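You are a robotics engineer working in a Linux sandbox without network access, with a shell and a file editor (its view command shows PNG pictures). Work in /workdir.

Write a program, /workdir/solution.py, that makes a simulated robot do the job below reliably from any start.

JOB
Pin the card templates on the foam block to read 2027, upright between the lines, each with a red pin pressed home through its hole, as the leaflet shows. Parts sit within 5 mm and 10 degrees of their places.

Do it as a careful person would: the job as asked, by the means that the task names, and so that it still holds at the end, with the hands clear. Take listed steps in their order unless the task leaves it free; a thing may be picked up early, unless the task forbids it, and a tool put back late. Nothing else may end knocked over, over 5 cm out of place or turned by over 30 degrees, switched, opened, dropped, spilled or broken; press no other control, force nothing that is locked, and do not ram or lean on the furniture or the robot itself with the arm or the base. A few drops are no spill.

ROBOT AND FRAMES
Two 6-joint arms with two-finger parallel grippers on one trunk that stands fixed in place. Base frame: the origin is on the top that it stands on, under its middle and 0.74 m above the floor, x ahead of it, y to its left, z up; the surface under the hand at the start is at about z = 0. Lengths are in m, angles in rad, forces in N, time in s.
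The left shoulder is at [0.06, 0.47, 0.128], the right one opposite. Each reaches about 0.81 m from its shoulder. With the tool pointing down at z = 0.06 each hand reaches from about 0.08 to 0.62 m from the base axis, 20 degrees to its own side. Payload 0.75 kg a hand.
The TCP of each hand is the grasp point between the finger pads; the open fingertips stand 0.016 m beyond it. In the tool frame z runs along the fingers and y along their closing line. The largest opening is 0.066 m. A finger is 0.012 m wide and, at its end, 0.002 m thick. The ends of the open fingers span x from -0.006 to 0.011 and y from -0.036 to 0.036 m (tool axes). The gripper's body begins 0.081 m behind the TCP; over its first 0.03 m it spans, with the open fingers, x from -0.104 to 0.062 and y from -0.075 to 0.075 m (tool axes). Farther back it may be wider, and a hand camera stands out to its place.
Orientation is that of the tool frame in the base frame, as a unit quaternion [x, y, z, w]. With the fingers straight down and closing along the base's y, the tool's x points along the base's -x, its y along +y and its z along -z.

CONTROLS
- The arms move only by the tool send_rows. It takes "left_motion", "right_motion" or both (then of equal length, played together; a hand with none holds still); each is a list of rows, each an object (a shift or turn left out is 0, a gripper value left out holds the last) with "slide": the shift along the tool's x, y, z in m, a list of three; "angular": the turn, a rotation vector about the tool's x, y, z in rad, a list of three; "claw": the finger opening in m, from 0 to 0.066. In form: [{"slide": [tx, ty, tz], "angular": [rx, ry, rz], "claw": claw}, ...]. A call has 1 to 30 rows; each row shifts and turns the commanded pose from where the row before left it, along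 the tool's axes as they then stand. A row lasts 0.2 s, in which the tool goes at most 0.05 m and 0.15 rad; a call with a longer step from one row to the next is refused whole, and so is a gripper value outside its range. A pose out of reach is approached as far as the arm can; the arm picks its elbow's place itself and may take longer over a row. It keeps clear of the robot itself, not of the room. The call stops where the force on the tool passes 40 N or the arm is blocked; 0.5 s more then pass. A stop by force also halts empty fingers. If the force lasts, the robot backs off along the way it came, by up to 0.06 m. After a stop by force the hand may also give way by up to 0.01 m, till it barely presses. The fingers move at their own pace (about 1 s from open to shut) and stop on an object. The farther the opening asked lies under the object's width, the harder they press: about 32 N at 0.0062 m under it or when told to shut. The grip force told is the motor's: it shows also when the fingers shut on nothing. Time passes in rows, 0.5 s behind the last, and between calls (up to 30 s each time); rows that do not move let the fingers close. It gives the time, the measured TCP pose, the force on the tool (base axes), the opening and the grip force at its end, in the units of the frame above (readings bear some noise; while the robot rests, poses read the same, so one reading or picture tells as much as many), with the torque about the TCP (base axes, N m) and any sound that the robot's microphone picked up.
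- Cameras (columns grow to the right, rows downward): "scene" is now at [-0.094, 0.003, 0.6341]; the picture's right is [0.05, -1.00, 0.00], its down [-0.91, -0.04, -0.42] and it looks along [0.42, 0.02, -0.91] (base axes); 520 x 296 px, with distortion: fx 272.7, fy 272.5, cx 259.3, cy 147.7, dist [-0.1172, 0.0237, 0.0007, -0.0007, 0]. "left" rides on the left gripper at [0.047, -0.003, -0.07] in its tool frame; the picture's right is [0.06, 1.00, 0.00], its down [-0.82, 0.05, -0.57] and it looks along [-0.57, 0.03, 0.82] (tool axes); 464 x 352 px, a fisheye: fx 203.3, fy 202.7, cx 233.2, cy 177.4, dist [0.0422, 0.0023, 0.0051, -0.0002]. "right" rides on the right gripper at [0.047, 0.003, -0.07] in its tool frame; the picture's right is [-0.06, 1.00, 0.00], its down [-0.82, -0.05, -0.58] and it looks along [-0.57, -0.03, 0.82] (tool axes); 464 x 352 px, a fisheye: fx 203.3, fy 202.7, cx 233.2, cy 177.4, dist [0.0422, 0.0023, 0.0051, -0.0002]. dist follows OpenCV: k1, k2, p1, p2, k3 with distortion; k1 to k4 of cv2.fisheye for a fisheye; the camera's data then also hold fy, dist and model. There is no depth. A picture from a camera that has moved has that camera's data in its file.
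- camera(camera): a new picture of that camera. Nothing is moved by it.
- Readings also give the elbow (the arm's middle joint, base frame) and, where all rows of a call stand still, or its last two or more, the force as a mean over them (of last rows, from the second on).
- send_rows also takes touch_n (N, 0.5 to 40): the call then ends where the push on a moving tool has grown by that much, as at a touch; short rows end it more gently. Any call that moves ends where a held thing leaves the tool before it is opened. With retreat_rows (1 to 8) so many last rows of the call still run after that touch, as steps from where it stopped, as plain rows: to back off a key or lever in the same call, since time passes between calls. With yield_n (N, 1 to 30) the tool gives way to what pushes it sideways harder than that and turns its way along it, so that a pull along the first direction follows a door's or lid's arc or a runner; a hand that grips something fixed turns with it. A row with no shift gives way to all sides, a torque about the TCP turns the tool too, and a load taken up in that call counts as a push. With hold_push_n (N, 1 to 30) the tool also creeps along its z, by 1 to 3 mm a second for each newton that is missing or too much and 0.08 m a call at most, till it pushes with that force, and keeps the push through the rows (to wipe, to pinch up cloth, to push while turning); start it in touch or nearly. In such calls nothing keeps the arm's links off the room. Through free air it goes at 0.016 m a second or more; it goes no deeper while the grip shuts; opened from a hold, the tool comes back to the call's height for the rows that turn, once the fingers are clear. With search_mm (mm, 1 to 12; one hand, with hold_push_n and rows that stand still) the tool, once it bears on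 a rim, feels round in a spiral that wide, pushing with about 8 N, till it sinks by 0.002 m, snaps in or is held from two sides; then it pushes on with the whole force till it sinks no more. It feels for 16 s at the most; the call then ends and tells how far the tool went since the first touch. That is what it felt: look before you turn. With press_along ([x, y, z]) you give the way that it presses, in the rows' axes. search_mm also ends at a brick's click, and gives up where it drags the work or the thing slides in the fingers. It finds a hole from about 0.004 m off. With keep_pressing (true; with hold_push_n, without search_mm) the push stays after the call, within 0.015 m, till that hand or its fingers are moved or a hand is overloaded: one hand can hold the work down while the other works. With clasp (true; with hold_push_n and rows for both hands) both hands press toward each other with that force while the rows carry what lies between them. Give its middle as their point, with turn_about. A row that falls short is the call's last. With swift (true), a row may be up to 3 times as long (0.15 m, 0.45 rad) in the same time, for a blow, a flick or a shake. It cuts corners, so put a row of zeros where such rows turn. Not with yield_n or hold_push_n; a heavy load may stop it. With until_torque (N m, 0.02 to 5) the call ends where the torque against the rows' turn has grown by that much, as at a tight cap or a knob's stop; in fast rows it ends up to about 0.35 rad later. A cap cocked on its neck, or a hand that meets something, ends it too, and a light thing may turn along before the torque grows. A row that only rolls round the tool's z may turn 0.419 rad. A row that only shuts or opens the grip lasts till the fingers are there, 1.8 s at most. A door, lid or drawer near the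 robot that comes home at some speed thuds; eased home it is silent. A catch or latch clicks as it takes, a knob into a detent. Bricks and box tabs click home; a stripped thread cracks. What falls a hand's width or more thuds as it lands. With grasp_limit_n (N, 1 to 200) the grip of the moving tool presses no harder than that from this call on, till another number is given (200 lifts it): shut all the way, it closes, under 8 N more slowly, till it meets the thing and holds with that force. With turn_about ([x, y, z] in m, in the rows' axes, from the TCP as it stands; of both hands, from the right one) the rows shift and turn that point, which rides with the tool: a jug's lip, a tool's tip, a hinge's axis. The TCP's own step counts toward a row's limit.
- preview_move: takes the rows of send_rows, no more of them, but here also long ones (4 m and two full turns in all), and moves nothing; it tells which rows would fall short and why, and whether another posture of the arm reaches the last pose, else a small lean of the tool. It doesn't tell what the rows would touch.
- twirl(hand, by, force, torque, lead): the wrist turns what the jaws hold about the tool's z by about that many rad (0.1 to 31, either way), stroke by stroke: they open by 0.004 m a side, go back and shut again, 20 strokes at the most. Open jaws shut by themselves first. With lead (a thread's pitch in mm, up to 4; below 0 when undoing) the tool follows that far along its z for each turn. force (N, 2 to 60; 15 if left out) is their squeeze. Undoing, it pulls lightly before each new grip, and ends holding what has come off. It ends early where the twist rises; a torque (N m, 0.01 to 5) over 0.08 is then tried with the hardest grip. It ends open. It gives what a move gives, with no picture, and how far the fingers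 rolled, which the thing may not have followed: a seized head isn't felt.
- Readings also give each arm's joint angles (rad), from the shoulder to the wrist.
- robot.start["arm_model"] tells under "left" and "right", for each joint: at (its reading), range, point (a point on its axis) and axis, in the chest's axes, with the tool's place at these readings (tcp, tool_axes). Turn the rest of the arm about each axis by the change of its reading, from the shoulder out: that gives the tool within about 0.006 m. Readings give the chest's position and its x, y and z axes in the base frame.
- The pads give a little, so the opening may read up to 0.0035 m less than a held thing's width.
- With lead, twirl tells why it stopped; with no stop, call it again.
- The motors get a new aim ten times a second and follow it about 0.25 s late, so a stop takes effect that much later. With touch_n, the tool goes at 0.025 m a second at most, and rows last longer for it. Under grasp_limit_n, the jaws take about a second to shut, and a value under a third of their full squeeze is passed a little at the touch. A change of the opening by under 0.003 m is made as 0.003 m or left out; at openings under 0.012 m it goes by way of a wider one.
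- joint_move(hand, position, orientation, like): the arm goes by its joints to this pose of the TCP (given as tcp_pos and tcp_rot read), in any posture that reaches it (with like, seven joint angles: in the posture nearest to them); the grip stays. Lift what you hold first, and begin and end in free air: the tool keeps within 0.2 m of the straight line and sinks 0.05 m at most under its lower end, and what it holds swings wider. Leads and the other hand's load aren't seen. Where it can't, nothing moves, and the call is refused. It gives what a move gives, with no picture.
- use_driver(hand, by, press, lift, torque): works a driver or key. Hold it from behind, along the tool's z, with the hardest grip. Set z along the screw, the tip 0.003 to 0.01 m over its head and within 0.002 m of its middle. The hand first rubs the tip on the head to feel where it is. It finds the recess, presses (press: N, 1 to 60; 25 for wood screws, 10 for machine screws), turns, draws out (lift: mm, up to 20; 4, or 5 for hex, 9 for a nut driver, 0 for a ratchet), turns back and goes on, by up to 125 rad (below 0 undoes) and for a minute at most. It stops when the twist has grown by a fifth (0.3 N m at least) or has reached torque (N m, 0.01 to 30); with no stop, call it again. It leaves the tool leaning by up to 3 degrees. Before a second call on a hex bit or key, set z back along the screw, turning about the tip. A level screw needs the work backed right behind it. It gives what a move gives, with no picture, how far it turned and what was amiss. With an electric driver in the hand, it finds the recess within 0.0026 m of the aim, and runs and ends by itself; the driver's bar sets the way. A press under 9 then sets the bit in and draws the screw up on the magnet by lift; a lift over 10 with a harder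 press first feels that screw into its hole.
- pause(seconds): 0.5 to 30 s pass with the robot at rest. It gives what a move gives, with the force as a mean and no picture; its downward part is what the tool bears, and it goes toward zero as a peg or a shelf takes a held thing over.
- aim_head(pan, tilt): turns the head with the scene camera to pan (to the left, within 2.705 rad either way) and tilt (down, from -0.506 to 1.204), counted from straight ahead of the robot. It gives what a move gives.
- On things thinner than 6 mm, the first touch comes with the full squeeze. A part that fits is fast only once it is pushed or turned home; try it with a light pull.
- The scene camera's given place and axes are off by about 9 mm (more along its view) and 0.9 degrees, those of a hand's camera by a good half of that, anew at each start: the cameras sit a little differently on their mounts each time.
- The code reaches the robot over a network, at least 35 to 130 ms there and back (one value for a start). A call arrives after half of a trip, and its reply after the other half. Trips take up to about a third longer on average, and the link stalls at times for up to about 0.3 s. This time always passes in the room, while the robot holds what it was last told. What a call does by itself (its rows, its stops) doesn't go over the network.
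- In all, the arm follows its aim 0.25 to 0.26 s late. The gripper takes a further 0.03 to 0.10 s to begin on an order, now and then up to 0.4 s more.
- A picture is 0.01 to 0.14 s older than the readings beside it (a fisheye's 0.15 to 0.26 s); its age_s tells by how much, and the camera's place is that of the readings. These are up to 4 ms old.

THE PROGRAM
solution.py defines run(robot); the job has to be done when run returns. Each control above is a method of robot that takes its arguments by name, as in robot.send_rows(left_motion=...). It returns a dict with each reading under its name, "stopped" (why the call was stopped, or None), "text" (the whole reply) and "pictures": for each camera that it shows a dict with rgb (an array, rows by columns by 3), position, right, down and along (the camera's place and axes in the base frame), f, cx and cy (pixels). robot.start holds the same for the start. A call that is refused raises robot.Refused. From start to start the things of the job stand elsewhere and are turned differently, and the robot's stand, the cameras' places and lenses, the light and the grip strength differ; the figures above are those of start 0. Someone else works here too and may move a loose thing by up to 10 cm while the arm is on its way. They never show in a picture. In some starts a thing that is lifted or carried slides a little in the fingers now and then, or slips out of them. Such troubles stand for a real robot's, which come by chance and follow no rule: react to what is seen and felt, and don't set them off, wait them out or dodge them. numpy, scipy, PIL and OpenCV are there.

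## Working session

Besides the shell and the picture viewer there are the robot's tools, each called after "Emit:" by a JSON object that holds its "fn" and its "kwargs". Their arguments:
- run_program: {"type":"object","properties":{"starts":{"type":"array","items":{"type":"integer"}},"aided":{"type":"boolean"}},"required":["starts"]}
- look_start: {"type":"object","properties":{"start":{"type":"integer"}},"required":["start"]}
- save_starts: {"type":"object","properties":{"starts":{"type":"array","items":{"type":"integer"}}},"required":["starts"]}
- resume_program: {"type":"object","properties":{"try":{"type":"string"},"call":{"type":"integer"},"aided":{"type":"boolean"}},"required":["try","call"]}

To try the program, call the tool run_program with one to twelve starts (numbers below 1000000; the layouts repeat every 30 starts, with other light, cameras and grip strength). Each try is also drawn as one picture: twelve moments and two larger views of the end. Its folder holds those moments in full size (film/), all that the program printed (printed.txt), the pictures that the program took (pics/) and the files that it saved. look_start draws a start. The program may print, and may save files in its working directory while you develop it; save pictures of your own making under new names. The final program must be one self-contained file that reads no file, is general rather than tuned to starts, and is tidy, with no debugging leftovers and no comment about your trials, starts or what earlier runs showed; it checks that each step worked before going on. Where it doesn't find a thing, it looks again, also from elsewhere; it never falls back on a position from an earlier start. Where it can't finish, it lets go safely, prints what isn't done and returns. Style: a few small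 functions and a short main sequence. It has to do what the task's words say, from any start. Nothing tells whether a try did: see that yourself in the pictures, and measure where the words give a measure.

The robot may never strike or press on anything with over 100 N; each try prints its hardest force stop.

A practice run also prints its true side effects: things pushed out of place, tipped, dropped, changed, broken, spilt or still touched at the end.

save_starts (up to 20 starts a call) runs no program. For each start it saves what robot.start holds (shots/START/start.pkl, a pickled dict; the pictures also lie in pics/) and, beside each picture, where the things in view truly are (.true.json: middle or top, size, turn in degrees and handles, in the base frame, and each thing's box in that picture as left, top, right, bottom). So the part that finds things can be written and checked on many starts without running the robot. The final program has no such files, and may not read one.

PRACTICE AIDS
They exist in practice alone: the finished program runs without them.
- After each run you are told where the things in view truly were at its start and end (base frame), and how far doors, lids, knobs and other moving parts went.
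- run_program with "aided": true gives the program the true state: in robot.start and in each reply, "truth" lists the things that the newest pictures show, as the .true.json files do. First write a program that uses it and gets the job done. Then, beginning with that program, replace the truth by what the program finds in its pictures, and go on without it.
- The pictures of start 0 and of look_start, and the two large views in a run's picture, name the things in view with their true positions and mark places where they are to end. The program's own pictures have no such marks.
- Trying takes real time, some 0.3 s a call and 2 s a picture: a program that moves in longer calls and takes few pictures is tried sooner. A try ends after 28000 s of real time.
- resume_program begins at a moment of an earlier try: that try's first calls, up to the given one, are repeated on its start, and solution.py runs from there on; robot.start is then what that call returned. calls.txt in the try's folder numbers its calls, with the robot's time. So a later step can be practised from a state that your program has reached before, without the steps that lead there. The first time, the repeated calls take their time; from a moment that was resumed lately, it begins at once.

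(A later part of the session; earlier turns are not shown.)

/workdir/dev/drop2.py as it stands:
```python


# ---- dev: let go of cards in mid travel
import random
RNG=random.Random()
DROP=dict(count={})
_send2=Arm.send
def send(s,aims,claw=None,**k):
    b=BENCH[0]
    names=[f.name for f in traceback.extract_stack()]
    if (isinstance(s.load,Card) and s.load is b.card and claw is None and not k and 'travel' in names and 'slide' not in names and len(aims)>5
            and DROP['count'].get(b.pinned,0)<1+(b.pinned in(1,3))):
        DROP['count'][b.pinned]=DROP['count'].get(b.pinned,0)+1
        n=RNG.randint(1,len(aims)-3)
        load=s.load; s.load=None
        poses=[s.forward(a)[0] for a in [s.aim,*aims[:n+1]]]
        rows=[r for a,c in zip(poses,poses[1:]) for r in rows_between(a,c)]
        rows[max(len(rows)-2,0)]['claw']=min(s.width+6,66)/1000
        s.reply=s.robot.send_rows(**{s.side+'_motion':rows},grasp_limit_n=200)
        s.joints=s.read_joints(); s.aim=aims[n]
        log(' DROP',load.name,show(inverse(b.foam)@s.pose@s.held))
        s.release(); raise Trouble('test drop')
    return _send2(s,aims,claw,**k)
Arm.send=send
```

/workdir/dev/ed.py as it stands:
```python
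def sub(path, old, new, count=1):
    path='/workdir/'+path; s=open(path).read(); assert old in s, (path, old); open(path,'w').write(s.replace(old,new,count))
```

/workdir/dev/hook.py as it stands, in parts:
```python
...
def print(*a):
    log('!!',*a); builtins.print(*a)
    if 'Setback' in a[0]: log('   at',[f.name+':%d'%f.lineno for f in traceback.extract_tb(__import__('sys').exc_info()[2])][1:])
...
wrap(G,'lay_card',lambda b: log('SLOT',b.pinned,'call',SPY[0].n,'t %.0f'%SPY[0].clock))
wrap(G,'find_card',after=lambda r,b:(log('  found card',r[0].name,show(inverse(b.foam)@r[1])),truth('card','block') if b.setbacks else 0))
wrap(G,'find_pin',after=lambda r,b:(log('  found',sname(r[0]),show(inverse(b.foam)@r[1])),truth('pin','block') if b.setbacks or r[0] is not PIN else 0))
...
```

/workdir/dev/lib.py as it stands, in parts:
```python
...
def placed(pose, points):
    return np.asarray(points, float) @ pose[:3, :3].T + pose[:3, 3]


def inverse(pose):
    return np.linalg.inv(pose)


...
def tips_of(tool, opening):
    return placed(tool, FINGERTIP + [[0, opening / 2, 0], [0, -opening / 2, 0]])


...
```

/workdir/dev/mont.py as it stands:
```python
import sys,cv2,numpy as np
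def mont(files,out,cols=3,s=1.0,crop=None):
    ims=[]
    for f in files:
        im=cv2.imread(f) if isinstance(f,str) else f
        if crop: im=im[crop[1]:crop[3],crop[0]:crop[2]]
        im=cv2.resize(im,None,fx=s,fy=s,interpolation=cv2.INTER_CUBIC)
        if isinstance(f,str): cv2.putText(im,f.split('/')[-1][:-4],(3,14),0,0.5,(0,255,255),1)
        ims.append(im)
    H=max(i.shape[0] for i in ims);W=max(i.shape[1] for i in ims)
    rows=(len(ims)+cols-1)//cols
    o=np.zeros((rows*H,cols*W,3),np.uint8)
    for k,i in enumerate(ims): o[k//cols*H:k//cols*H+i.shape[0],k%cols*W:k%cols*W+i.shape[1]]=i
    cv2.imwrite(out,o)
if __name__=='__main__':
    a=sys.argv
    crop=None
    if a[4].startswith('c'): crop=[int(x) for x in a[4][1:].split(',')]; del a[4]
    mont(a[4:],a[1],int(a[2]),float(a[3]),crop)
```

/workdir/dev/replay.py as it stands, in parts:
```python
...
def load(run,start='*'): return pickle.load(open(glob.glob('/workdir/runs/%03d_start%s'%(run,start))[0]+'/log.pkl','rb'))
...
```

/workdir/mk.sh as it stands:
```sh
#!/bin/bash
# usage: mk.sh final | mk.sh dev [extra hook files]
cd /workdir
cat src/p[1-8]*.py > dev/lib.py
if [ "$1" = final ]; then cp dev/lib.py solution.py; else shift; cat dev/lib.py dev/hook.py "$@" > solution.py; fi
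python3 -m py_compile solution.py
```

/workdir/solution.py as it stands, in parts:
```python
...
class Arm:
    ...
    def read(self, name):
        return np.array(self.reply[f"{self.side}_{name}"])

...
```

```bash
cd /workdir/dev; python3 - <<'EOF'
from replay import *
S=pickle.load(open('/workdir/runs/046_start4/sends.pkl','rb')); L=load(46,4); foam=L[190]['foam']
for s in S:
    if s['side']=='left' and (594<=s['n']<=606 or 678<=s['n']<=690 or 706<=s['n']<=716): print(s['n'],placed(inverse(foam),tips_of(s['pose'],s['opening'])).round(1).ravel(),s['F'],round(s['opening']))
mont(['/workdir/runs/046_start4/v%03d.jpg'%i for i in (189,190)],'/workdir/v/a.png',2,0.8)
EOF
```

```text
595 [109.2 202.1  48.6 129.7 188.   52.6] [ 2.8 -3.3 -0.5] 25
596 [103.3 200.4  -1.9 124.  186.1  -2. ] [-1.1  3.9  0.2] 25
598 [105.  205.  -20.9 125.6 190.6 -21. ] [-0.4 -0.3  2. ] 25
600 [102.5 207.9 -32.5 123.2 193.5 -32.6] [-1.6 -0.2  2.1] 25
601 [103.6 207.1 -35.4 123.6 193.1 -35.4] [-2.2  1.  12.7] 24
603 [104.7 205.9 -35.9 124.  192.2 -35.5] [-5.6  3.  29. ] 24
604 [105.4 211.3 -10.6 126.1 196.8 -10.7] [-0.2 -0.6 -2.7] 25
605 [111.4 203.1  46.8 131.9 189.   50.9] [ 0.5 -0.7 -2.3] 25
678 [160.8 203.7  51.1 138.5 191.4  50.1] [ 2.3 -2.6 -0.8] 26
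679 [155.1 200.2  -1.9 132.8 187.9  -1.8] [-2.3  3.8 -0.2] 26
681 [157.6 204.8 -22.2 135.3 192.5 -22.2] [ 0.3 -0.4  1.2] 26
683 [154.6 207.5 -31.2 132.3 195.1 -31.2] [1.5 0.4 1.6] 26
684 [155.9 208.6 -37.1 133.7 196.1 -37.2] [-3.5  7.4  9. ] 26
686 [156.  207.6 -37.5 133.8 195.1 -37.4] [-11.7  23.5  28. ] 26
687 [156.5 205.9  -6.2 134.2 193.5  -6.1] [ 1.3 -0.2 -3.6] 26
688 [160.3 200.6  48.4 138.  188.2  47.6] [-1.4 -0.6 -2.5] 26
689 [121.8 299.5 116.4 121.9 365.  115.8] [-0.6  0.3 -2.5] 66
706 [102.6 200.1  -0.6 123.6 185.7  -0.8] [-0.6  4.2  0.2] 26
708 [103.4 203.8 -21.2 124.4 189.3 -21.2] [-0.2 -0.4  2. ] 26
710 [103.6 208.6 -32.8 124.5 194.  -32.9] [-0.8 -1.   2.3] 26
711 [103.4 208.9 -39.3 124.4 194.4 -39.4] [-1.2 -1.4  2.1] 26
713 [105.6 209.7 -41.9 126.4 195.4 -41.9] [-1.1  0.2  8.6] 25
715 [109.5 206.9 -42.2 120.4 199.3 -42.2] [-1.1 -0.5 11.5] 13
716 [109.3 207.1 -24.9 120.3 199.6 -24.9] [ 0.2 -0.3 -3.1] 13
```

View /workdir/v/a.png

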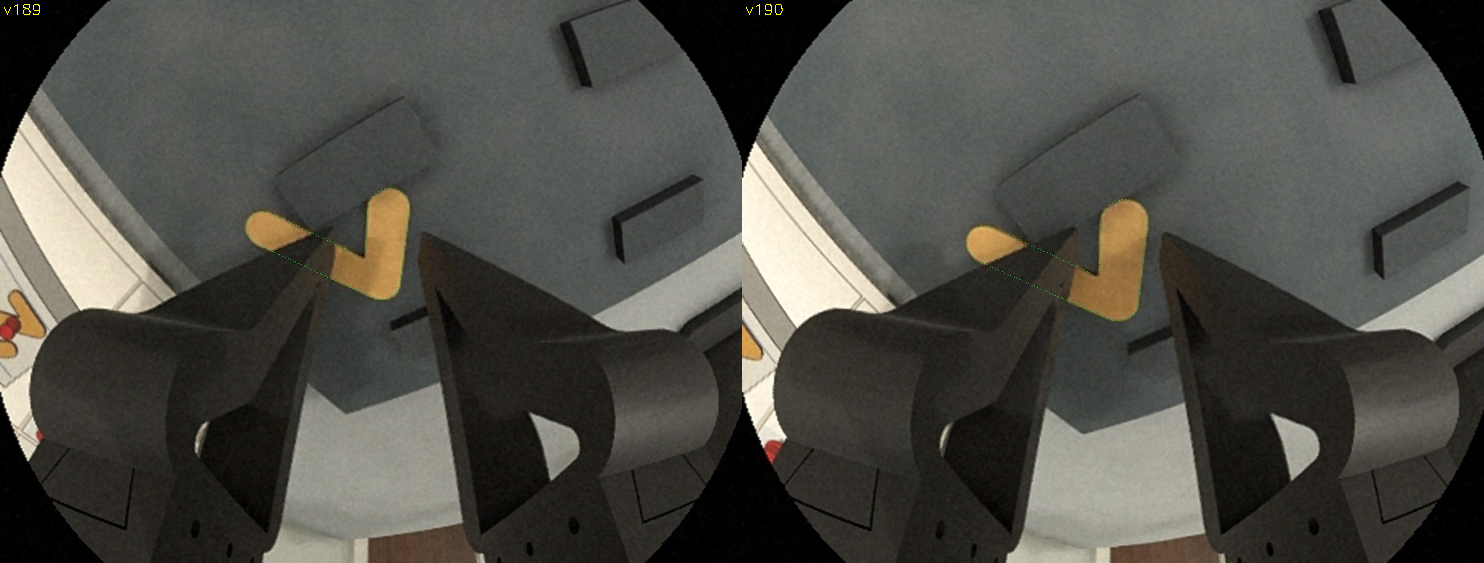

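```bash
cd /workdir; python3 - <<'EOF'
import sys; sys.path.insert(0,'dev')
from ed import sub
sub('dev/drop2.py','n=RNG.randint(1,len(aims)-3)','n=RNG.randint(min(2,len(aims)//3),min(len(aims)-3,24))')
sub('dev/drop2.py','<1+(b.pinned in(1,3))','<(0,2,2,2)[b.pinned]')
sub('dev/drop2.py','Arm.send=send','Arm.send=send\nPATIENCE=8')
EOF
./mk.sh dev dev/drop2.py; awk 'length>120{print FILENAME": "FNR}' src/*
```

```text
(no output)
```

Emit:
{"fn": "run_program", "kwargs": {"starts": [3,10,18,21,22,26,9,7], "aided": true}}

```text
start 3: the program ran to its end; ended at 1309 s after 773 calls; force stops 0; side effects: none; picture: runs/047_start3/film.png
truly, at the start (base frame, m): punched card two middle [0.245, 0.182, 0.019], turned -90.0 degrees; punched card nought middle [0.141, 0.182, 0.019], turned -90.0 degrees; punched card two middle [0.141, 0.258, 0.019], turned -90.0 degrees; punched card seven middle [0.245, 0.258, 0.019], turned -90.0 degrees; red push pin middle [0.153, -0.186, 0.029], turned -90.0 degrees; red push pin middle [0.153, -0.214, 0.029], turned -90.0 degrees; red push pin middle [0.153, -0.242, 0.029], turned -90.0 degrees; red push pin middle [0.153, -0.27, 0.029], turned -90.0 degrees; template leaflet middle [0.456, -0.03, 0.133], turned -94.0 degrees; template work board middle [0.193, 0.0, 0.014], turned -90.0 degrees; ruled foam block middle [0.131, 0.0, 0.032], turned -90.0 degrees
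truly, at the end (base frame, m): punched card two middle [0.13, 0.093, 0.054], turned -92.0 degrees; punched card nought middle [0.131, 0.03, 0.054], turned -88.0 degrees; punched card two middle [0.13, -0.032, 0.054], turned -90.0 degrees; punched card seven middle [0.13, -0.095, 0.054], turned -88.0 degrees; red push pin middle [0.13, -0.1, 0.056], turned -101.0 degrees; red push pin middle [0.124, -0.032, 0.056], turned -102.0 degrees; red push pin middle [0.152, 0.031, 0.056], turned -102.0 degrees; red push pin middle [0.124, 0.094, 0.056], turned -101.0 degrees; template work board middle [0.193, 0.0, 0.014], turned -90.0 degrees; ruled foam block middle [0.13, -0.001, 0.032], turned -90.0 degrees; template leaflet middle [0.456, -0.03, 0.133], turned -94.0 degrees
Setback with 1 digits pinned: test drop.
Setback with 1 digits pinned: test drop.
Setback with 1 digits pinned: stopped in row 6 (left hand): the held thing left the tool; the commanded pose is now the measured one.
Setback with 2 digits pinned: test drop.
Setback with 2 digits pinned: test drop.
Setback with 2 digits pinned: the 2 is not seen where it should be.
Setback with 2 digits pinned: the left hand has no proper hold.
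Setback with 3 digits pinned: test drop.
Setback with 3 digits pinned: test drop.
All four digits are pinned upright.

start 10: the program ran to its end; ended at 989 s after 597 calls; force stops 0; side effects: none; picture: runs/047_start10/film.png
truly, at the start (base frame, m): punched card two middle [0.345, 0.082, 0.019], turned -90.0 degrees; punched card nought middle [0.241, 0.082, 0.019], turned -90.0 degrees; punched card two middle [0.241, 0.158, 0.019], turned -90.0 degrees; punched card seven middle [0.345, 0.158, 0.019], turned -90.0 degrees; red push pin middle [0.253, -0.286, 0.029], turned -90.0 degrees; red push pin middle [0.253, -0.314, 0.029], turned -90.0 degrees; red push pin middle [0.253, -0.342, 0.029], turned -90.0 degrees; red push pin middle [0.253, -0.37, 0.029], turned -90.0 degrees; ruled foam block middle [0.231, -0.1, 0.032], turned -90.0 degrees; template work board middle [0.293, -0.1, 0.014], turned -90.0 degrees; template leaflet middle [0.57, -0.138, 0.133], turned -86.0 degrees; door lever middle [0.722, 0.762, 0.281], turned to -0.0 degrees (shut 0.0, open 40.0)
truly, at the end (base frame, m): punched card two middle [0.231, -0.006, 0.054], turned -90.0 degrees; punched card nought middle [0.232, 0.04, 0.032], turned -45.0 degrees; punched card two middle [0.241, 0.158, 0.019], turned -90.0 degrees; punched card seven middle [0.345, 0.158, 0.019], turned -90.0 degrees; red push pin middle [0.253, -0.286, 0.029], turned -90.0 degrees; red push pin middle [0.253, -0.314, 0.029], turned -90.0 degrees; red push pin middle [0.253, -0.342, 0.029], turned -90.0 degrees; red push pin middle [0.225, -0.005, 0.056], turned -108.0 degrees; ruled foam block middle [0.231, -0.1, 0.032], turned -90.0 degrees; template work board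 middle [0.293, -0.1, 0.014], turned -90.0 degrees; template leaflet middle [0.57, -0.138, 0.133], turned -86.0 degrees
truly, parts that move: door lever turns from 0 (shut) to 40 (open) degrees: -0 at the start, -0 to -0 on the way, -0 at the end
Setback with 1 digits pinned: test drop.
Setback with 1 digits pinned: stopped in row 1 (left hand): the held thing left the tool; the commanded pose is now the measured one.
Setback with 1 digits pinned: stopped in row 2 (left hand): the held thing left the tool; the commanded pose is now the measured one.
Setback with 1 digits pinned: no loose 0 is in sight.
Setback with 1 digits pinned: no loose 0 is in sight.
Setback with 1 digits pinned: no loose 0 is in sight.
Setback with 1 digits pinned: no loose 0 is in sight.
Setback with 1 digits pinned: no loose 0 is in sight.
Not done: the digits 0, 2, 7 are not pinned.

start 18: the program ran to its end; ended at 1564 s after 889 calls; force stops 0; side effects: none; picture: runs/047_start18/film.png
truly, at the start (base frame, m): punched card two middle [0.245, 0.232, 0.019], turned -90.0 degrees; punched card nought middle [0.141, 0.232, 0.019], turned -90.0 degrees; punched card two middle [0.141, 0.308, 0.019], turned -90.0 degrees; punched card seven middle [0.245, 0.308, 0.019], turned -90.0 degrees; red push pin middle [0.153, -0.136, 0.029], turned -90.0 degrees; red push pin middle [0.153, -0.164, 0.029], turned -90.0 degrees; red push pin middle [0.153, -0.192, 0.029], turned -90.0 degrees; red push pin middle [0.153, -0.22, 0.029], turned -90.0 degrees; template leaflet middle [0.458, 0.035, 0.133], turned -91.0 degrees; template work board middle [0.193, 0.05, 0.014], turned -90.0 degrees; ruled foam block middle [0.131, 0.05, 0.032], turned -90.0 degrees
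truly, at the end (base frame, m): punched card two middle [0.132, 0.144, 0.054], turned -89.0 degrees; punched card nought middle [0.132, 0.079, 0.054], turned 90.0 degrees; punched card two middle [0.188, 0.022, 0.035], turned -100.0 degrees; punched card seven middle [0.245, 0.308, 0.019], turned -90.0 degrees; red push pin middle [0.153, -0.136, 0.029], turned -90.0 degrees; red push pin middle [0.153, -0.164, 0.029], turned -90.0 degrees; red push pin middle [0.153, 0.081, 0.056], turned -104.0 degrees; red push pin middle [0.125, 0.144, 0.056], turned -110.0 degrees; template work board middle [0.193, 0.05, 0.014], turned -90.0 degrees; ruled foam block middle [0.131, 0.049, 0.032], turned -90.0 degrees; template leaflet middle [0.458, 0.035, 0.133], turned -91.0 degrees
Setback with 1 digits pinned: test drop.
Setback with 1 digits pinned: stopped in row 4 (left hand): the held thing left the tool; the commanded pose is now the measured one.
Setback with 1 digits pinned: test drop.
Setback with 1 digits pinned: the left hand has no proper hold.
Setback with 1 digits pinned: stopped in row 4 (left hand): the held thing left the tool; the commanded pose is now the measured one.
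Setback with 1 digits pinned: the left hand fell short of its aim.
Setback with 2 digits pinned: test drop.
Setback with 2 digits pinned: stopped in row 5 (left hand): the held thing left the tool; the commanded pose is now the measured one.
Setback with 2 digits pinned: stopped in row 14 (left hand): the held thing left the tool; the commanded pose is now the measured one.
Setback with 2 digits pinned: stopped in row 30 (left hand): the held thing left the tool; the commanded pose is now the measured one.
Setback with 2 digits pinned: test drop.
Setback with 2 digits pinned: no loose 2 is in sight.
Setback with 2 digits pinned: the left hand fell short of its aim.
Setback with 2 digits pinned: no loose 2 is in sight.
Not done: the digits 2, 7 are not pinned.

start 21: the program ran to its end; ended at 969 s after 602 calls; force stops 0; side effects: none; picture: runs/047_start21/film.png
truly, at the start (base frame, m): punched card two middle [0.295, 0.182, 0.019], turned -90.0 degrees; punched card nought middle [0.191, 0.182, 0.019], turned -90.0 degrees; punched card two middle [0.191, 0.258, 0.019], turned -90.0 degrees; punched card seven middle [0.295, 0.258, 0.019], turned -90.0 degrees; red push pin middle [0.203, -0.186, 0.029], turned -90.0 degrees; red push pin middle [0.203, -0.214, 0.029], turned -90.0 degrees; red push pin middle [0.203, -0.242, 0.029], turned -90.0 degrees; red push pin middle [0.203, -0.27, 0.029], turned -90.0 degrees; template leaflet middle [0.511, 0.024, 0.133], turned -88.0 degrees; template work board middle [0.243, 0.0, 0.014], turned -90.0 degrees; ruled foam block middle [0.181, 0.0, 0.032], turned -90.0 degrees
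truly, at the end (base frame, m): punched card two middle [0.18, 0.093, 0.054], turned -89.0 degrees; punched card nought middle [0.18, 0.031, 0.054], turned -91.0 degrees; punched card two middle [0.181, -0.033, 0.054], turned -92.0 degrees; punched card seven middle [0.18, -0.094, 0.054], turned -89.0 degrees; red push pin middle [0.18, -0.1, 0.056], turned -102.0 degrees; red push pin middle [0.174, -0.032, 0.056], turned -101.0 degrees; red push pin middle [0.202, 0.031, 0.056], turned -102.0 degrees; red push pin middle [0.175, 0.094, 0.056], turned -103.0 degrees; ruled foam block middle [0.18, -0.001, 0.032], turned -90.0 degrees; template work board middle [0.243, 0.0, 0.014], turned -90.0 degrees; template leaflet middle [0.511, 0.024, 0.133], turned -88.0 degrees
Setback with 1 digits pinned: test drop.
Setback with 1 digits pinned: test drop.
Setback with 2 digits pinned: test drop.
Setback with 2 digits pinned: test drop.
Setback with 3 digits pinned: test drop.
Setback with 3 digits pinned: test drop.
All four digits are pinned upright.

start 22: the program ran to its end; ended at 2056 s after 1198 calls; force stops 0; side effects: none; picture: runs/047_start22/film.png
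truly, at the start (base frame, m): punched card two middle [0.295, 0.182, 0.019], turned -90.0 degrees; punched card nought middle [0.191, 0.182, 0.019], turned -90.0 degrees; punched card two middle [0.191, 0.258, 0.019], turned -90.0 degrees; punched card seven middle [0.295, 0.258, 0.019], turned -90.0 degrees; red push pin middle [0.203, -0.186, 0.029], turned -90.0 degrees; red push pin middle [0.203, -0.214, 0.029], turned -90.0 degrees; red push pin middle [0.203, -0.242, 0.029], turned -90.0 degrees; red push pin middle [0.203, -0.27, 0.029], turned -90.0 degrees; template leaflet middle [0.515, 0.026, 0.133], turned -92.0 degrees; template work board middle [0.243, 0.0, 0.014], turned -90.0 degrees; ruled foam block middle [0.181, 0.0, 0.032], turned -90.0 degrees
truly, at the end (base frame, m): punched card two middle [0.181, 0.094, 0.054], turned -90.0 degrees; punched card nought middle [0.181, 0.031, 0.054], turned -92.0 degrees; punched card two middle [0.23, 0.043, 0.038], turned -92.0 degrees; punched card seven middle [0.295, 0.258, 0.019], turned -90.0 degrees; red push pin middle [0.203, -0.186, 0.029], turned -90.0 degrees; red push pin middle [0.203, -0.214, 0.029], turned -90.0 degrees; red push pin middle [0.203, 0.031, 0.056], turned -104.0 degrees; red push pin middle [0.175, 0.094, 0.056], turned -102.0 degrees; ruled foam block middle [0.181, -0.001, 0.032], turned -90.0 degrees; template work board middle [0.243, 0.0, 0.014], turned -90.0 degrees; template leaflet middle [0.515, 0.026, 0.133], turned -92.0 degrees
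Setback with 1 digits pinned: test drop.
Setback with 2 digits pinned: test drop.
Setback with 2 digits pinned: test drop.
Setback with 2 digits pinned: no loose 2 is in sight.
Setback with 2 digits pinned: no loose 2 is in sight.
Setback with 2 digits pinned: no loose 2 is in sight.
Setback with 2 digits pinned: no loose 2 is in sight.
Setback with 2 digits pinned: no loose 2 is in sight.
Setback with 2 digits pinned: no loose 2 is in sight.
Not done: the digits 2, 7 are not pinned.

start 26: the program ran to its end; ended at 2203 s after 1280 calls; force stops 0; side effects: none; picture: runs/047_start26/film.png
truly, at the start (base frame, m): punched card two middle [0.345, 0.282, 0.019], turned -90.0 degrees; punched card nought middle [0.241, 0.282, 0.019], turned -90.0 degrees; punched card two middle [0.241, 0.358, 0.019], turned -90.0 degrees; punched card seven middle [0.345, 0.358, 0.019], turned -90.0 degrees; red push pin middle [0.253, -0.086, 0.029], turned -90.0 degrees; red push pin middle [0.253, -0.114, 0.029], turned -90.0 degrees; red push pin middle [0.253, -0.142, 0.029], turned -90.0 degrees; red push pin middle [0.253, -0.17, 0.029], turned -90.0 degrees; ruled foam block middle [0.231, 0.1, 0.032], turned -90.0 degrees; template work board middle [0.293, 0.1, 0.014], turned -90.0 degrees; template leaflet middle [0.571, 0.173, 0.133], turned -91.0 degrees
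truly, at the end (base frame, m): punched card two middle [0.231, 0.195, 0.054], turned -89.0 degrees; punched card nought middle [0.231, 0.132, 0.054], turned -90.0 degrees; punched card two middle [0.282, 0.124, 0.037], turned -84.0 degrees; punched card seven middle [0.345, 0.358, 0.019], turned -90.0 degrees; red push pin middle [0.253, -0.086, 0.029], turned -90.0 degrees; red push pin middle [0.253, -0.114, 0.029], turned -90.0 degrees; red push pin middle [0.253, 0.131, 0.056], turned -137.0 degrees; red push pin middle [0.225, 0.195, 0.056], turned -153.0 degrees; ruled foam block middle [0.231, 0.1, 0.032], turned -90.0 degrees; template work board middle [0.293, 0.1, 0.014], turned -90.0 degrees; template leaflet middle [0.571, 0.173, 0.133], turned -91.0 degrees
Setback with 0 digits pinned: the pin is not home yet.
Setback with 1 digits pinned: test drop.
Setback with 2 digits pinned: test drop.
Setback with 2 digits pinned: no loose 2 is in sight.
Setback with 2 digits pinned: no loose 2 is in sight.
Setback with 2 digits pinned: no loose 2 is in sight.
Setback with 2 digits pinned: no loose 2 is in sight.
Setback with 2 digits pinned: no loose 2 is in sight.
Setback with 2 digits pinned: no loose 2 is in sight.
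Setback with 2 digits pinned: no loose 2 is in sight.
Not done: the digits 2, 7 are not pinned.

start 9: the program ran to its end; ended at 946 s after 613 calls; force stops 0; side effects: none; picture: runs/047_start9/film.png
truly, at the start (base frame, m): punched card two middle [0.245, 0.232, 0.019], turned -90.0 degrees; punched card nought middle [0.141, 0.232, 0.019], turned -90.0 degrees; punched card two middle [0.141, 0.308, 0.019], turned -90.0 degrees; punched card seven middle [0.245, 0.308, 0.019], turned -90.0 degrees; red push pin middle [0.153, -0.136, 0.029], turned -90.0 degrees; red push pin middle [0.153, -0.164, 0.029], turned -90.0 degrees; red push pin middle [0.153, -0.192, 0.029], turned -90.0 degrees; red push pin middle [0.153, -0.22, 0.029], turned -90.0 degrees; template leaflet middle [0.451, 0.013, 0.133], turned -91.0 degrees; template work board middle [0.193, 0.05, 0.014], turned -90.0 degrees; ruled foam block middle [0.131, 0.05, 0.032], turned -90.0 degrees
truly, at the end (base frame, m): punched card two middle [0.13, 0.143, 0.054], turned -92.0 degrees; punched card nought middle [0.131, 0.08, 0.054], turned -88.0 degrees; punched card two middle [0.13, 0.018, 0.054], turned -91.0 degrees; punched card seven middle [0.13, -0.046, 0.054], turned -91.0 degrees; red push pin middle [0.13, -0.05, 0.056], turned -102.0 degrees; red push pin middle [0.124, 0.018, 0.056], turned -101.0 degrees; red push pin middle [0.152, 0.081, 0.056], turned -100.0 degrees; red push pin middle [0.124, 0.144, 0.056], turned -116.0 degrees; ruled foam block middle [0.13, 0.05, 0.032], turned -90.0 degrees; template work board middle [0.193, 0.05, 0.014], turned -90.0 degrees; template leaflet middle [0.451, 0.013, 0.133], turned -91.0 degrees
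Setback with 1 digits pinned: test drop.
Setback with 1 digits pinned: test drop.
Setback with 2 digits pinned: test drop.
Setback with 2 digits pinned: test drop.
Setback with 3 digits pinned: test drop.
Setback with 3 digits pinned: test drop.
All four digits are pinned upright.

start 7: the program ran to its end; ended at 1426 s after 804 calls; force stops 0; side effects: none; picture: runs/047_start7/film.png
truly, at the start (base frame, m): punched card two middle [0.245, 0.182, 0.019], turned -90.0 degrees; punched card nought middle [0.141, 0.182, 0.019], turned -90.0 degrees; punched card two middle [0.141, 0.258, 0.019], turned -90.0 degrees; punched card seven middle [0.245, 0.258, 0.019], turned -90.0 degrees; red push pin middle [0.153, -0.186, 0.029], turned -90.0 degrees; red push pin middle [0.153, -0.214, 0.029], turned -90.0 degrees; red push pin middle [0.153, -0.242, 0.029], turned -90.0 degrees; red push pin middle [0.153, -0.27, 0.029], turned -90.0 degrees; template leaflet middle [0.455, -0.032, 0.133], turned -87.0 degrees; template work board middle [0.193, 0.0, 0.014], turned -90.0 degrees; ruled foam block middle [0.131, 0.0, 0.032], turned -90.0 degrees
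truly, at the end (base frame, m): punched card two middle [0.131, 0.094, 0.054], turned -89.0 degrees; punched card nought middle [0.13, 0.029, 0.054], turned -88.0 degrees; punched card two middle [0.13, -0.033, 0.054], turned -92.0 degrees; punched card seven middle [0.13, -0.094, 0.054], turned -89.0 degrees; red push pin middle [0.131, -0.1, 0.056], turned -104.0 degrees; red push pin middle [0.124, -0.032, 0.056], turned -102.0 degrees; red push pin middle [0.152, 0.031, 0.056], turned -102.0 degrees; red push pin middle [0.124, 0.094, 0.056], turned -101.0 degrees; template work board middle [0.193, 0.0, 0.014], turned -90.0 degrees; ruled foam block middle [0.13, -0.001, 0.032], turned -90.0 degrees; template leaflet middle [0.455, -0.032, 0.133], turned -87.0 degrees
Setback with 1 digits pinned: test drop.
Setback with 1 digits pinned: test drop.
Setback with 2 digits pinned: test drop.
Setback with 2 digits pinned: the left hand has no proper hold.
Setback with 2 digits pinned: the 2 stays face down.
Setback with 2 digits pinned: test drop.
Setback with 3 digits pinned: stopped in row 1 (left hand): the held thing left the tool; the commanded pose is now the measured one.
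Setback with 3 digits pinned: test drop.
Setback with 3 digits pinned: test drop.
All four digits are pinned upright.
```

```bash
cd /workdir; mkdir -p old/c16; cp src/* old/c16; for s in 10 18 22 26 3 7; do echo; echo == $s; grep -v "^    v" runs/047_start$s/log.txt | awk '/DROP/{p=1} /RESULT card.*True/{p=0} p{ if(/DROP|found card|pick|set_down|Setback.*(hand|not|no |stays)|TURN| grip|inhand/) print}' | sed 's/call [0-9]*//; s/!! Setback with . digits pinned:/!!/; s/stopped in row.*/SLIP/; s/found card/F/; s/\.[0-9]//g; s/-0 /0 /g' | cut -c1-70 | tr -s ' ' | uniq | tr '\n' ';' | sed 's/ DROP/\nDROP/g'; grep "true" runs/047_start$s/log.txt | grep two | tail -1; done
```

```text
== 10

DROP 0 (4 80 53 | -1 0 -0); F 0 (7 120 0 | 0 0 2); pick left 0 w 14 h93 l20 ; grip 10 0;!! SLIP; F 0 (4 127 0 | -5 0 6); pick left 0 w 14 h96 l25 ;!! SLIP; at ['work:1400', 'g:1481', 'lay_card:1157', 'lift:1006', 'take:1001;!! no loose 0 is in sight.;     true two [232  -6  54] -89 0; nought [236  28  55] -85 7; two [241 158  19] -90 0; seven [345 158  19] -90 0; block [ 231 -100   32] -90 0

== 18

DROP 0 (14 85 57 | -2 0 -0); F 0 (13 161 -34 | -6 2 2); pick left 0 w 14 h28 l25 ; grip 13 8;!! SLIP; F 0 (14 162 -34 | -6 3 6); pick left 0 w 58 h96 l27 ; grip 57 8; set_down left 0 (114 178 -35 | 0 0 -90) ;
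DROP 0 (91 164 48 | 6 -8 -66); at ['work:1400', 'g:1481', 'lay_card:1160', 'g:1481', 'set_down:886; F 0 (80 162 -42 | 9 1 -55); pick left 0 w 14 h34 l10 ;!! the left hand has no proper hold.; at ['work:1400', 'g:1481', 'lay_card:1157', 'lift:1006', 'take:1001; F 0 (80 164 -40 | 10 -3 -53); pick left 0 w 14 h-26 l14 ; grip 14 9;!! SLIP; F 0 (82 166 -40 | 10 -3 -53); pick left 0 w 14 h-26 l14 ; grip 13 8; inhand shift (0 -1 0 | -2 10 6) 12;!! the left hand fell short of its aim.; set_down left 0 (100 60 -42 | 0 0 0) ; F 0 (96 61 -42 | 0 0 1); pick left 0 w 14 h-24 l20 ; grip 13 9; inhand shift (0 0 0 | 0 1 -2) 13;
DROP 2 (37 28 63 | 0 -1 -0); F overturned 2 (93 68 -42 | 0 0 170); TURN OVER; pick left overturned 2 w 14 h-100 l34 ; grip 13 8;!! SLIP; F overturned 2 (95 70 -42 | 0 0 169); TURN OVER; pick left overturned 2 w 14 h78 l33 ; grip 13 9; inhand shift (-1 0 0 | 0 0 -0) 13; F overturned 2 (134 -39 -42 | 0 0 -169); TURN OVER; pick left overturned 2 w 14 h-124 l19 ; grip 13 8; inhand shift (-1 1 0 | 1 0 -1) 13;!! SLIP; F overturned 2 (118 -37 -42 | 0 0 -117); TURN OVER; pick left overturned 2 w 14 h-28 l19 ; grip 13 8; inhand shift (0 0 0 | -3 0 -9) 12;!! SLIP; F 2 (84 -33 -42 | 0 0 -30); pick right 2 w 14 h-75 l26 ; grip 13 8;
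DROP 2 (14 -26 46 | 0 0 -5);!! no loose 2 is in sight.;!! the left hand fell short of its aim.;!! no loose 2 is in sight.;     true two [132 144  54] -89 0; nought [132  79  54] 90 180; two [217  15  12] -120 0; seven [245 308  19] -90 0; block [131  49  32] -90 0

== 22

DROP 0 (8 33 45 | 0 0 -0); F 0 (14 71 0 | 5 0 3); pick left 0 w 14 h-22 l22 ; grip 13 7;
DROP 2 (40 163 69 | -3 -2 0); F 2 (34 198 -39 | -15 3 -5); pick left 2 w 14 h84 l35 ; grip 13 8; inhand shift (1 0 0 | -7 -3 1) 13;
DROP 2 (33 42 47 | 0 3 -3);!! no loose 2 is in sight.;     true two [181  94  54] -90 0; nought [181  31  54] -92 0; two [217 201  17] -96 13; seven [295 258  19] -90 0; block [181  -1  32] -90 0

== 26

DROP 0 (9 35 46 | 0 0 -0); F 0 (18 74 0 | 0 0 -1); pick left 0 w 14 h-27 l20 ; grip 14 8; inhand shift (0 1 0 | 0 1 -2) 14;
DROP 2 (7 -25 46 | 1 0 -0);!! no loose 2 is in sight.;     true two [232 194  54] -89 0; nought [250 174  56] -89 4; two [241 358  19] -90 0; seven [345 358  19] -90 0; block [231  99  32] -90 0

== 3

DROP 0 (9 45 49 | 0 0 -0); F 0 (16 87 10 | 20 17 16); pick left 0 w 14 h-13 l45 ; grip 14 8;
DROP 0 (0 40 51 | 3 4 3); F 0 (8 69 0 | 0 0 5); pick left 0 w 14 h-19 l20 ; grip 14 7;!! SLIP; F 0 (11 66 0 | 5 0 23); pick left 0 w 14 h-1 l22 ; grip 14 8;
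DROP 2 (28 14 61 | 0 0 -0); F overturned 2 (86 48 -42 | 0 0 -155); TURN OVER; pick left overturned 2 w 14 h115 l33 ; grip 13 8; F overturned 2 (156 -34 -42 | 0 0 78); TURN OVER; pick left overturned 2 w 14 h169 l20 ; grip 13 8; F 2 (103 -24 -42 | 0 0 -172); pick left 2 w 14 h143 l9 ; grip 13 8; set_down left 2 (114 177 -35 | 0 0 -90) ;
DROP 2 (114 22 57 | 4 -2 -150); at ['work:1400', 'g:1481', 'lay_card:1160', 'g:1481', 'set_down:886; F 2 (106 -6 -42 | 0 0 -163); pick left 2 w 14 h153 l9 ;!! the 2 is not seen where it should be.; at ['work:1400', 'g:1481', 'lay_card:1157', 'lift:1006', 'take:1001; F 2 (99 -72 -42 | 0 0 -163); pick left 2 w 14 h152 l0 ;!! the left hand has no proper hold.; at ['work:1400', 'g:1481', 'lay_card:1157', 'lift:1006', 'take:1001; F 2 (97 -76 -42 | 0 0 -163); pick left 2 w 14 h107 l20 ; grip 13 8; inhand shift (0 1 0 | 2 0 1) 13; set_down left 2 (114 177 -35 | 0 0 -90) ; F 2 (111 178 -35 | 0 0 -90); pick left 2 w 44 h-89 l19 ; grip 42 8;
DROP 7 (133 213 41 | 10 -26 100); at ['work:1400', 'g:1481', 'lay_card:1160', 'g:1481', 'set_down:886; F 7 (131 219 -42 | 4 -7 87); pick left 7 w 14 h177 l17 ; grip 13 8; inhand shift (0 0 0 | -2 1 -0) 13; set_down left 7 (115 186 -35 | 0 0 -90) ;
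DROP 7 (123 212 40 | 3 -6 62); at ['work:1400', 'g:1481', 'lay_card:1160', 'g:1481', 'set_down:886; F 7 (127 223 -40 | 18 -8 70); pick left 7 w 14 h161 l8 ; grip 13 8; inhand shift (1 0 1 | -2 1 -1) 13; set_down left 7 (115 186 -35 | 0 0 -90) ; F 7 (115 185 -35 | 0 0 -90); pick right 7 w 46 h-89 l33 ; grip 45 8; inhand shift (1 -1 1 | 1 2 0) 45;     true two [130  93  54] -92 0; nought [131  30  54] -88 0; two [130 -32  54] -90 0; seven [245 185  19] 180 0; block [131  -1  32] -90 0

== 7

DROP 0 (12 58 50 | -1 0 -0); F 0 (23 96 7 | 1 24 0); pick left 0 w 44 h0 l44 ; grip 44 8; inhand shift (0 0 1 | 0 -1 0) 44;
DROP 0 (13 67 52 | 0 12 -0); F 0 (23 90 7 | 1 24 1); pick left 0 w 44 h1 l44 ; grip 44 8;
DROP 2 (40 65 68 | -1 -1 0); F overturned 2 (99 80 -42 | 0 0 178); TURN OVER; pick left overturned 2 w 14 h-90 l34 ;!! the left hand has no proper hold.; at ['work:1400', 'g:1481', 'lay_card:1148', 'find_card_face_up:1109; F overturned 2 (97 86 -42 | 0 0 179); TURN OVER; pick left overturned 2 w 14 h90 l33 ; grip 13 7; F overturned 2 (114 -25 -42 | 0 0 17); TURN OVER; pick left overturned 2 w 14 h107 l33 ; grip 13 7; inhand shift (0 2 0 | -2 1 -6) 12; F overturned 2 (93 -46 -42 | 0 0 -138); TURN OVER; pick left overturned 2 w 14 h132 l27 ; grip 13 8; F overturned 2 (143 -18 -42 | 0 0 27); TURN OVER; pick left overturned 2 w 14 h118 l20 ; grip 13 7;!! the 2 stays face down.; F 2 (122 -16 -42 | 0 0 162); pick right 2 w 14 h118 l19 ; grip 13 10;
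DROP 2 (54 -20 47 | -16 -12 -85); F 2 (60 -22 -35 | -22 -1 -91); pick right 2 w 14 h179 l5 ; grip 14 9; inhand shift (0 1 0 | -1 1 -0) 14;
DROP 7 (98 211 39 | 12 -7 90); at ['work:1400', 'g:1481', 'lay_card:1160', 'g:1481', 'set_down:886; F 7 (96 221 -41 | 0 0 103); pick left 7 w 14 h-165 l19 ; grip 13 8; set_down left 7 (115 186 -35 | 0 0 -90) ;
DROP 7 (82 196 44 | 18 2 -19); at ['work:1400', 'g:1481', 'lay_card:1160', 'g:1481', 'set_down:886; F 7 (77 202 -42 | -13 -1 -3); pick left 7 w 14 h-29 l16 ; grip 13 8; inhand shift (0 -2 0 | 0 0 -0) 13; set_down left 7 (115 186 -35 | 0 0 -90) ; F 7 (117 181 -35 | 0 0 -89); pick right 7 w 46 h-88 l26 ; grip 45 8; inhand shift (1 0 1 | 1 0 -1) 45;     true two [131  94  54] -89 0; nought [130  29  54] -88 0; two [131 -33  54] -90 0; seven [248 183  19] -179 0; block [131  -1  32] -90 0
```

```bash
cd /workdir; ./mk.sh final; python3 - <<'EOF'
import ast,re,collections
src=open('solution.py').read(); t=ast.parse(src)
words=collections.Counter(re.findall(r'[A-Za-z_]\w*',src))
names=set()
for n in ast.walk(t):
    if isinstance(n,(ast.FunctionDef,ast.ClassDef)): names.add(n.name)
    elif isinstance(n,ast.Name) and isinstance(n.ctx,ast.Store): names.add(n.id)
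    elif isinstance(n,ast.Attribute) and isinstance(n.ctx,ast.Store): names.add(n.attr)
    elif isinstance(n,ast.arg): names.add(n.arg)
    elif isinstance(n,ast.alias): names.add(n.asname or n.name)
print('once:',[n for n in names if words[n]<2])
for f in ast.walk(t):
    if isinstance(f,ast.FunctionDef):
        st={n.id for n in ast.walk(f) if isinstance(n,ast.Name) and isinstance(n.ctx,ast.Store)}|{a.arg for a in f.args.args}
        ld={n.id for n in ast.walk(f) if isinstance(n,ast.Name) and isinstance(n.ctx,ast.Load)}
        u=st-ld-{'_','self'}
        if u: print(f.name,u)
        if f.end_lineno-f.lineno>20: print('long',f.name,f.end_lineno-f.lineno)
print(len(src.splitlines()),max(map(len,src.splitlines())))
print(re.findall(r'\n{4,}.{0,40}',src)); print([l for l in src.splitlines() if '#' in l and '-----' not in l])
print(re.findall(r'.*(?:open\(|truth|pickle|time\.).*',src))
EOF
sed -n '/the cards$/,/^def turn_over/p' solution.py
```

```text
once: []
long find_edges 22
long lay_card 21
dark_lines {'eye', 'reach'}
merit {'inside'}
1417 120
['\n\n\n\n# --------------------------------------']
[]
[]
# ---------------------------------------------------------------- the cards

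YAWS = np.arange(-180, 180, 12) * DEG
TILTS = np.pad(lattice((25, 25), (25, 25)) * DEG, ((0, 0), (0, 4)))


def is_loose_card(bench, view, face, pose):
    """Whether a fitted outline is filled with a card's colour, and not just with that of the pinned digits."""
    body = placed(pose, face.body + UP * face.TOP)
    colours, under = sample(view.image(face), view.pixels(body)), view.behind(body, FOAM_Z + face.TOP)
    gaps = np.mean(colours < 0.55 * np.percentile(np.nan_to_num(colours), 80))
    pinned = sum(np.mean(card.beyond(placed(inverse(slot), under)[:, :2]) < 1) for card, slot in bench.pinned_cards)
    return (gaps < 0.05 or view.match > 0.85) and pinned < 0.8 and tilt_of(pose) < 45 * DEG


def examine_card(bench, place):
    """The face that the next digit's card shows at a place and its pose, or None if a close look finds none."""
    view, fits = bench.look_at(place), []
    for face in FACES[bench.card] if view else []:
        for _, guess in likely_poses(view, face, place, (25, 25), YAWS, 0.35)[:2]:
            pose = view.fit(face, guess, spread(15, 10, 10, 10), COARSE, TILTS, least=0.7, held=True)
            if pose is not None and is_loose_card(bench, view, face, pose):
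                fits.append((view.match, face, pose))
    if not fits:
        return None
    _, face, pose = max(fits, key=lambda fit: fit[0])
    if tilt_of(pose) < 5 * DEG:
        start = np.r_[0, 0, 0, view.behind(pose[:3, 3], place[2]) - place]
        flat = view.fit(face, yawed(place, yaw_of(pose)), spread(0.01, 3, 4, 0.5), COARSE, [start])
        pose = pose if flat is None else flat
    return face, hole_end_first(view, pose) if face is NOUGHT else pose


def hole_end_first(view, pose):
    """The nought's outline fits either way round; its hole tells which is right."""
    def card_colour(pose):
        points = NOUGHT.hole + UP * NOUGHT.TOP + lattice((1, 1, 0), (1, 1, 1))
        return sample(NOUGHT.colour(view.rgb), view.pixels(placed(pose, points))).mean()
    return min(pose, pose @ yawed(0, np.pi), key=card_colour)


def likely_places(bench, view):
    """Where a card of the next digit may lie: the clear likenesses, nearest to its slot first, then the faint ones."""
    ranked = []
    for face in FACES[bench.card]:
        for likeness, guess in likely_poses(view, face, placed(bench.foam, (40, 0, -25)), (165, 370), YAWS, 0.45):
            place = bench.resting(view, guess[:3, 3], 0)
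            free = all(distance(place, slot[:3, 3]) > 20 for _, slot in bench.pinned_cards)
            clear = free and likeness > (0.6 if place[2] > RAIL_Z + 1 else 0.77)
            ranked.append((not clear, distance(place, bench.slot[:3, 3]) if clear else -likeness, place))
    return [place for *_, place in sorted(ranked, key=lambda item: item[:2])]


def find_card(bench):
    """The face and pose of a loose card of the next digit."""
    ruled_out = []
    for view in bench.views():
        places = (place for place in likely_places(bench, view)
                  if all(distance(place, other) > 20 for other in ruled_out))
        for place in islice(places, 5):
            found = examine_card(bench, place)
            if found:
                return found
            ruled_out.append(place)
    raise Trouble(f"no loose {bench.card.name} is in sight")


def turn_over(bench, back, pose):
```

```bash
cd /workdir && cat mk.sh && tail -c 200 src/p4_arm.py | cat -A | tail -5 && head -5 src/p5_find.py | cat -A
```

```text
#!/bin/bash
# usage: mk.sh final | mk.sh dev [extra hook files]
cd /workdir
cat src/p[1-8]*.py > dev/lib.py
if [ "$1" = final ]; then cp dev/lib.py solution.py; else shift; cat dev/lib.py dev/hook.py "$@" > solution.py; fi
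python3 -m py_compile solution.py
ght of the lowest point of the load and the fingertips."""$
        load = placed(self.pose @ self.held, self.load.points)$
        return np.vstack([load, tips_of(self.pose, self.width)])[:, 2].min()$
$
$
$
# ---------------------------------------------------------------- finding things$
$
def likely_poses(view, shape, centre, half, yaws, least=0.55):$
```

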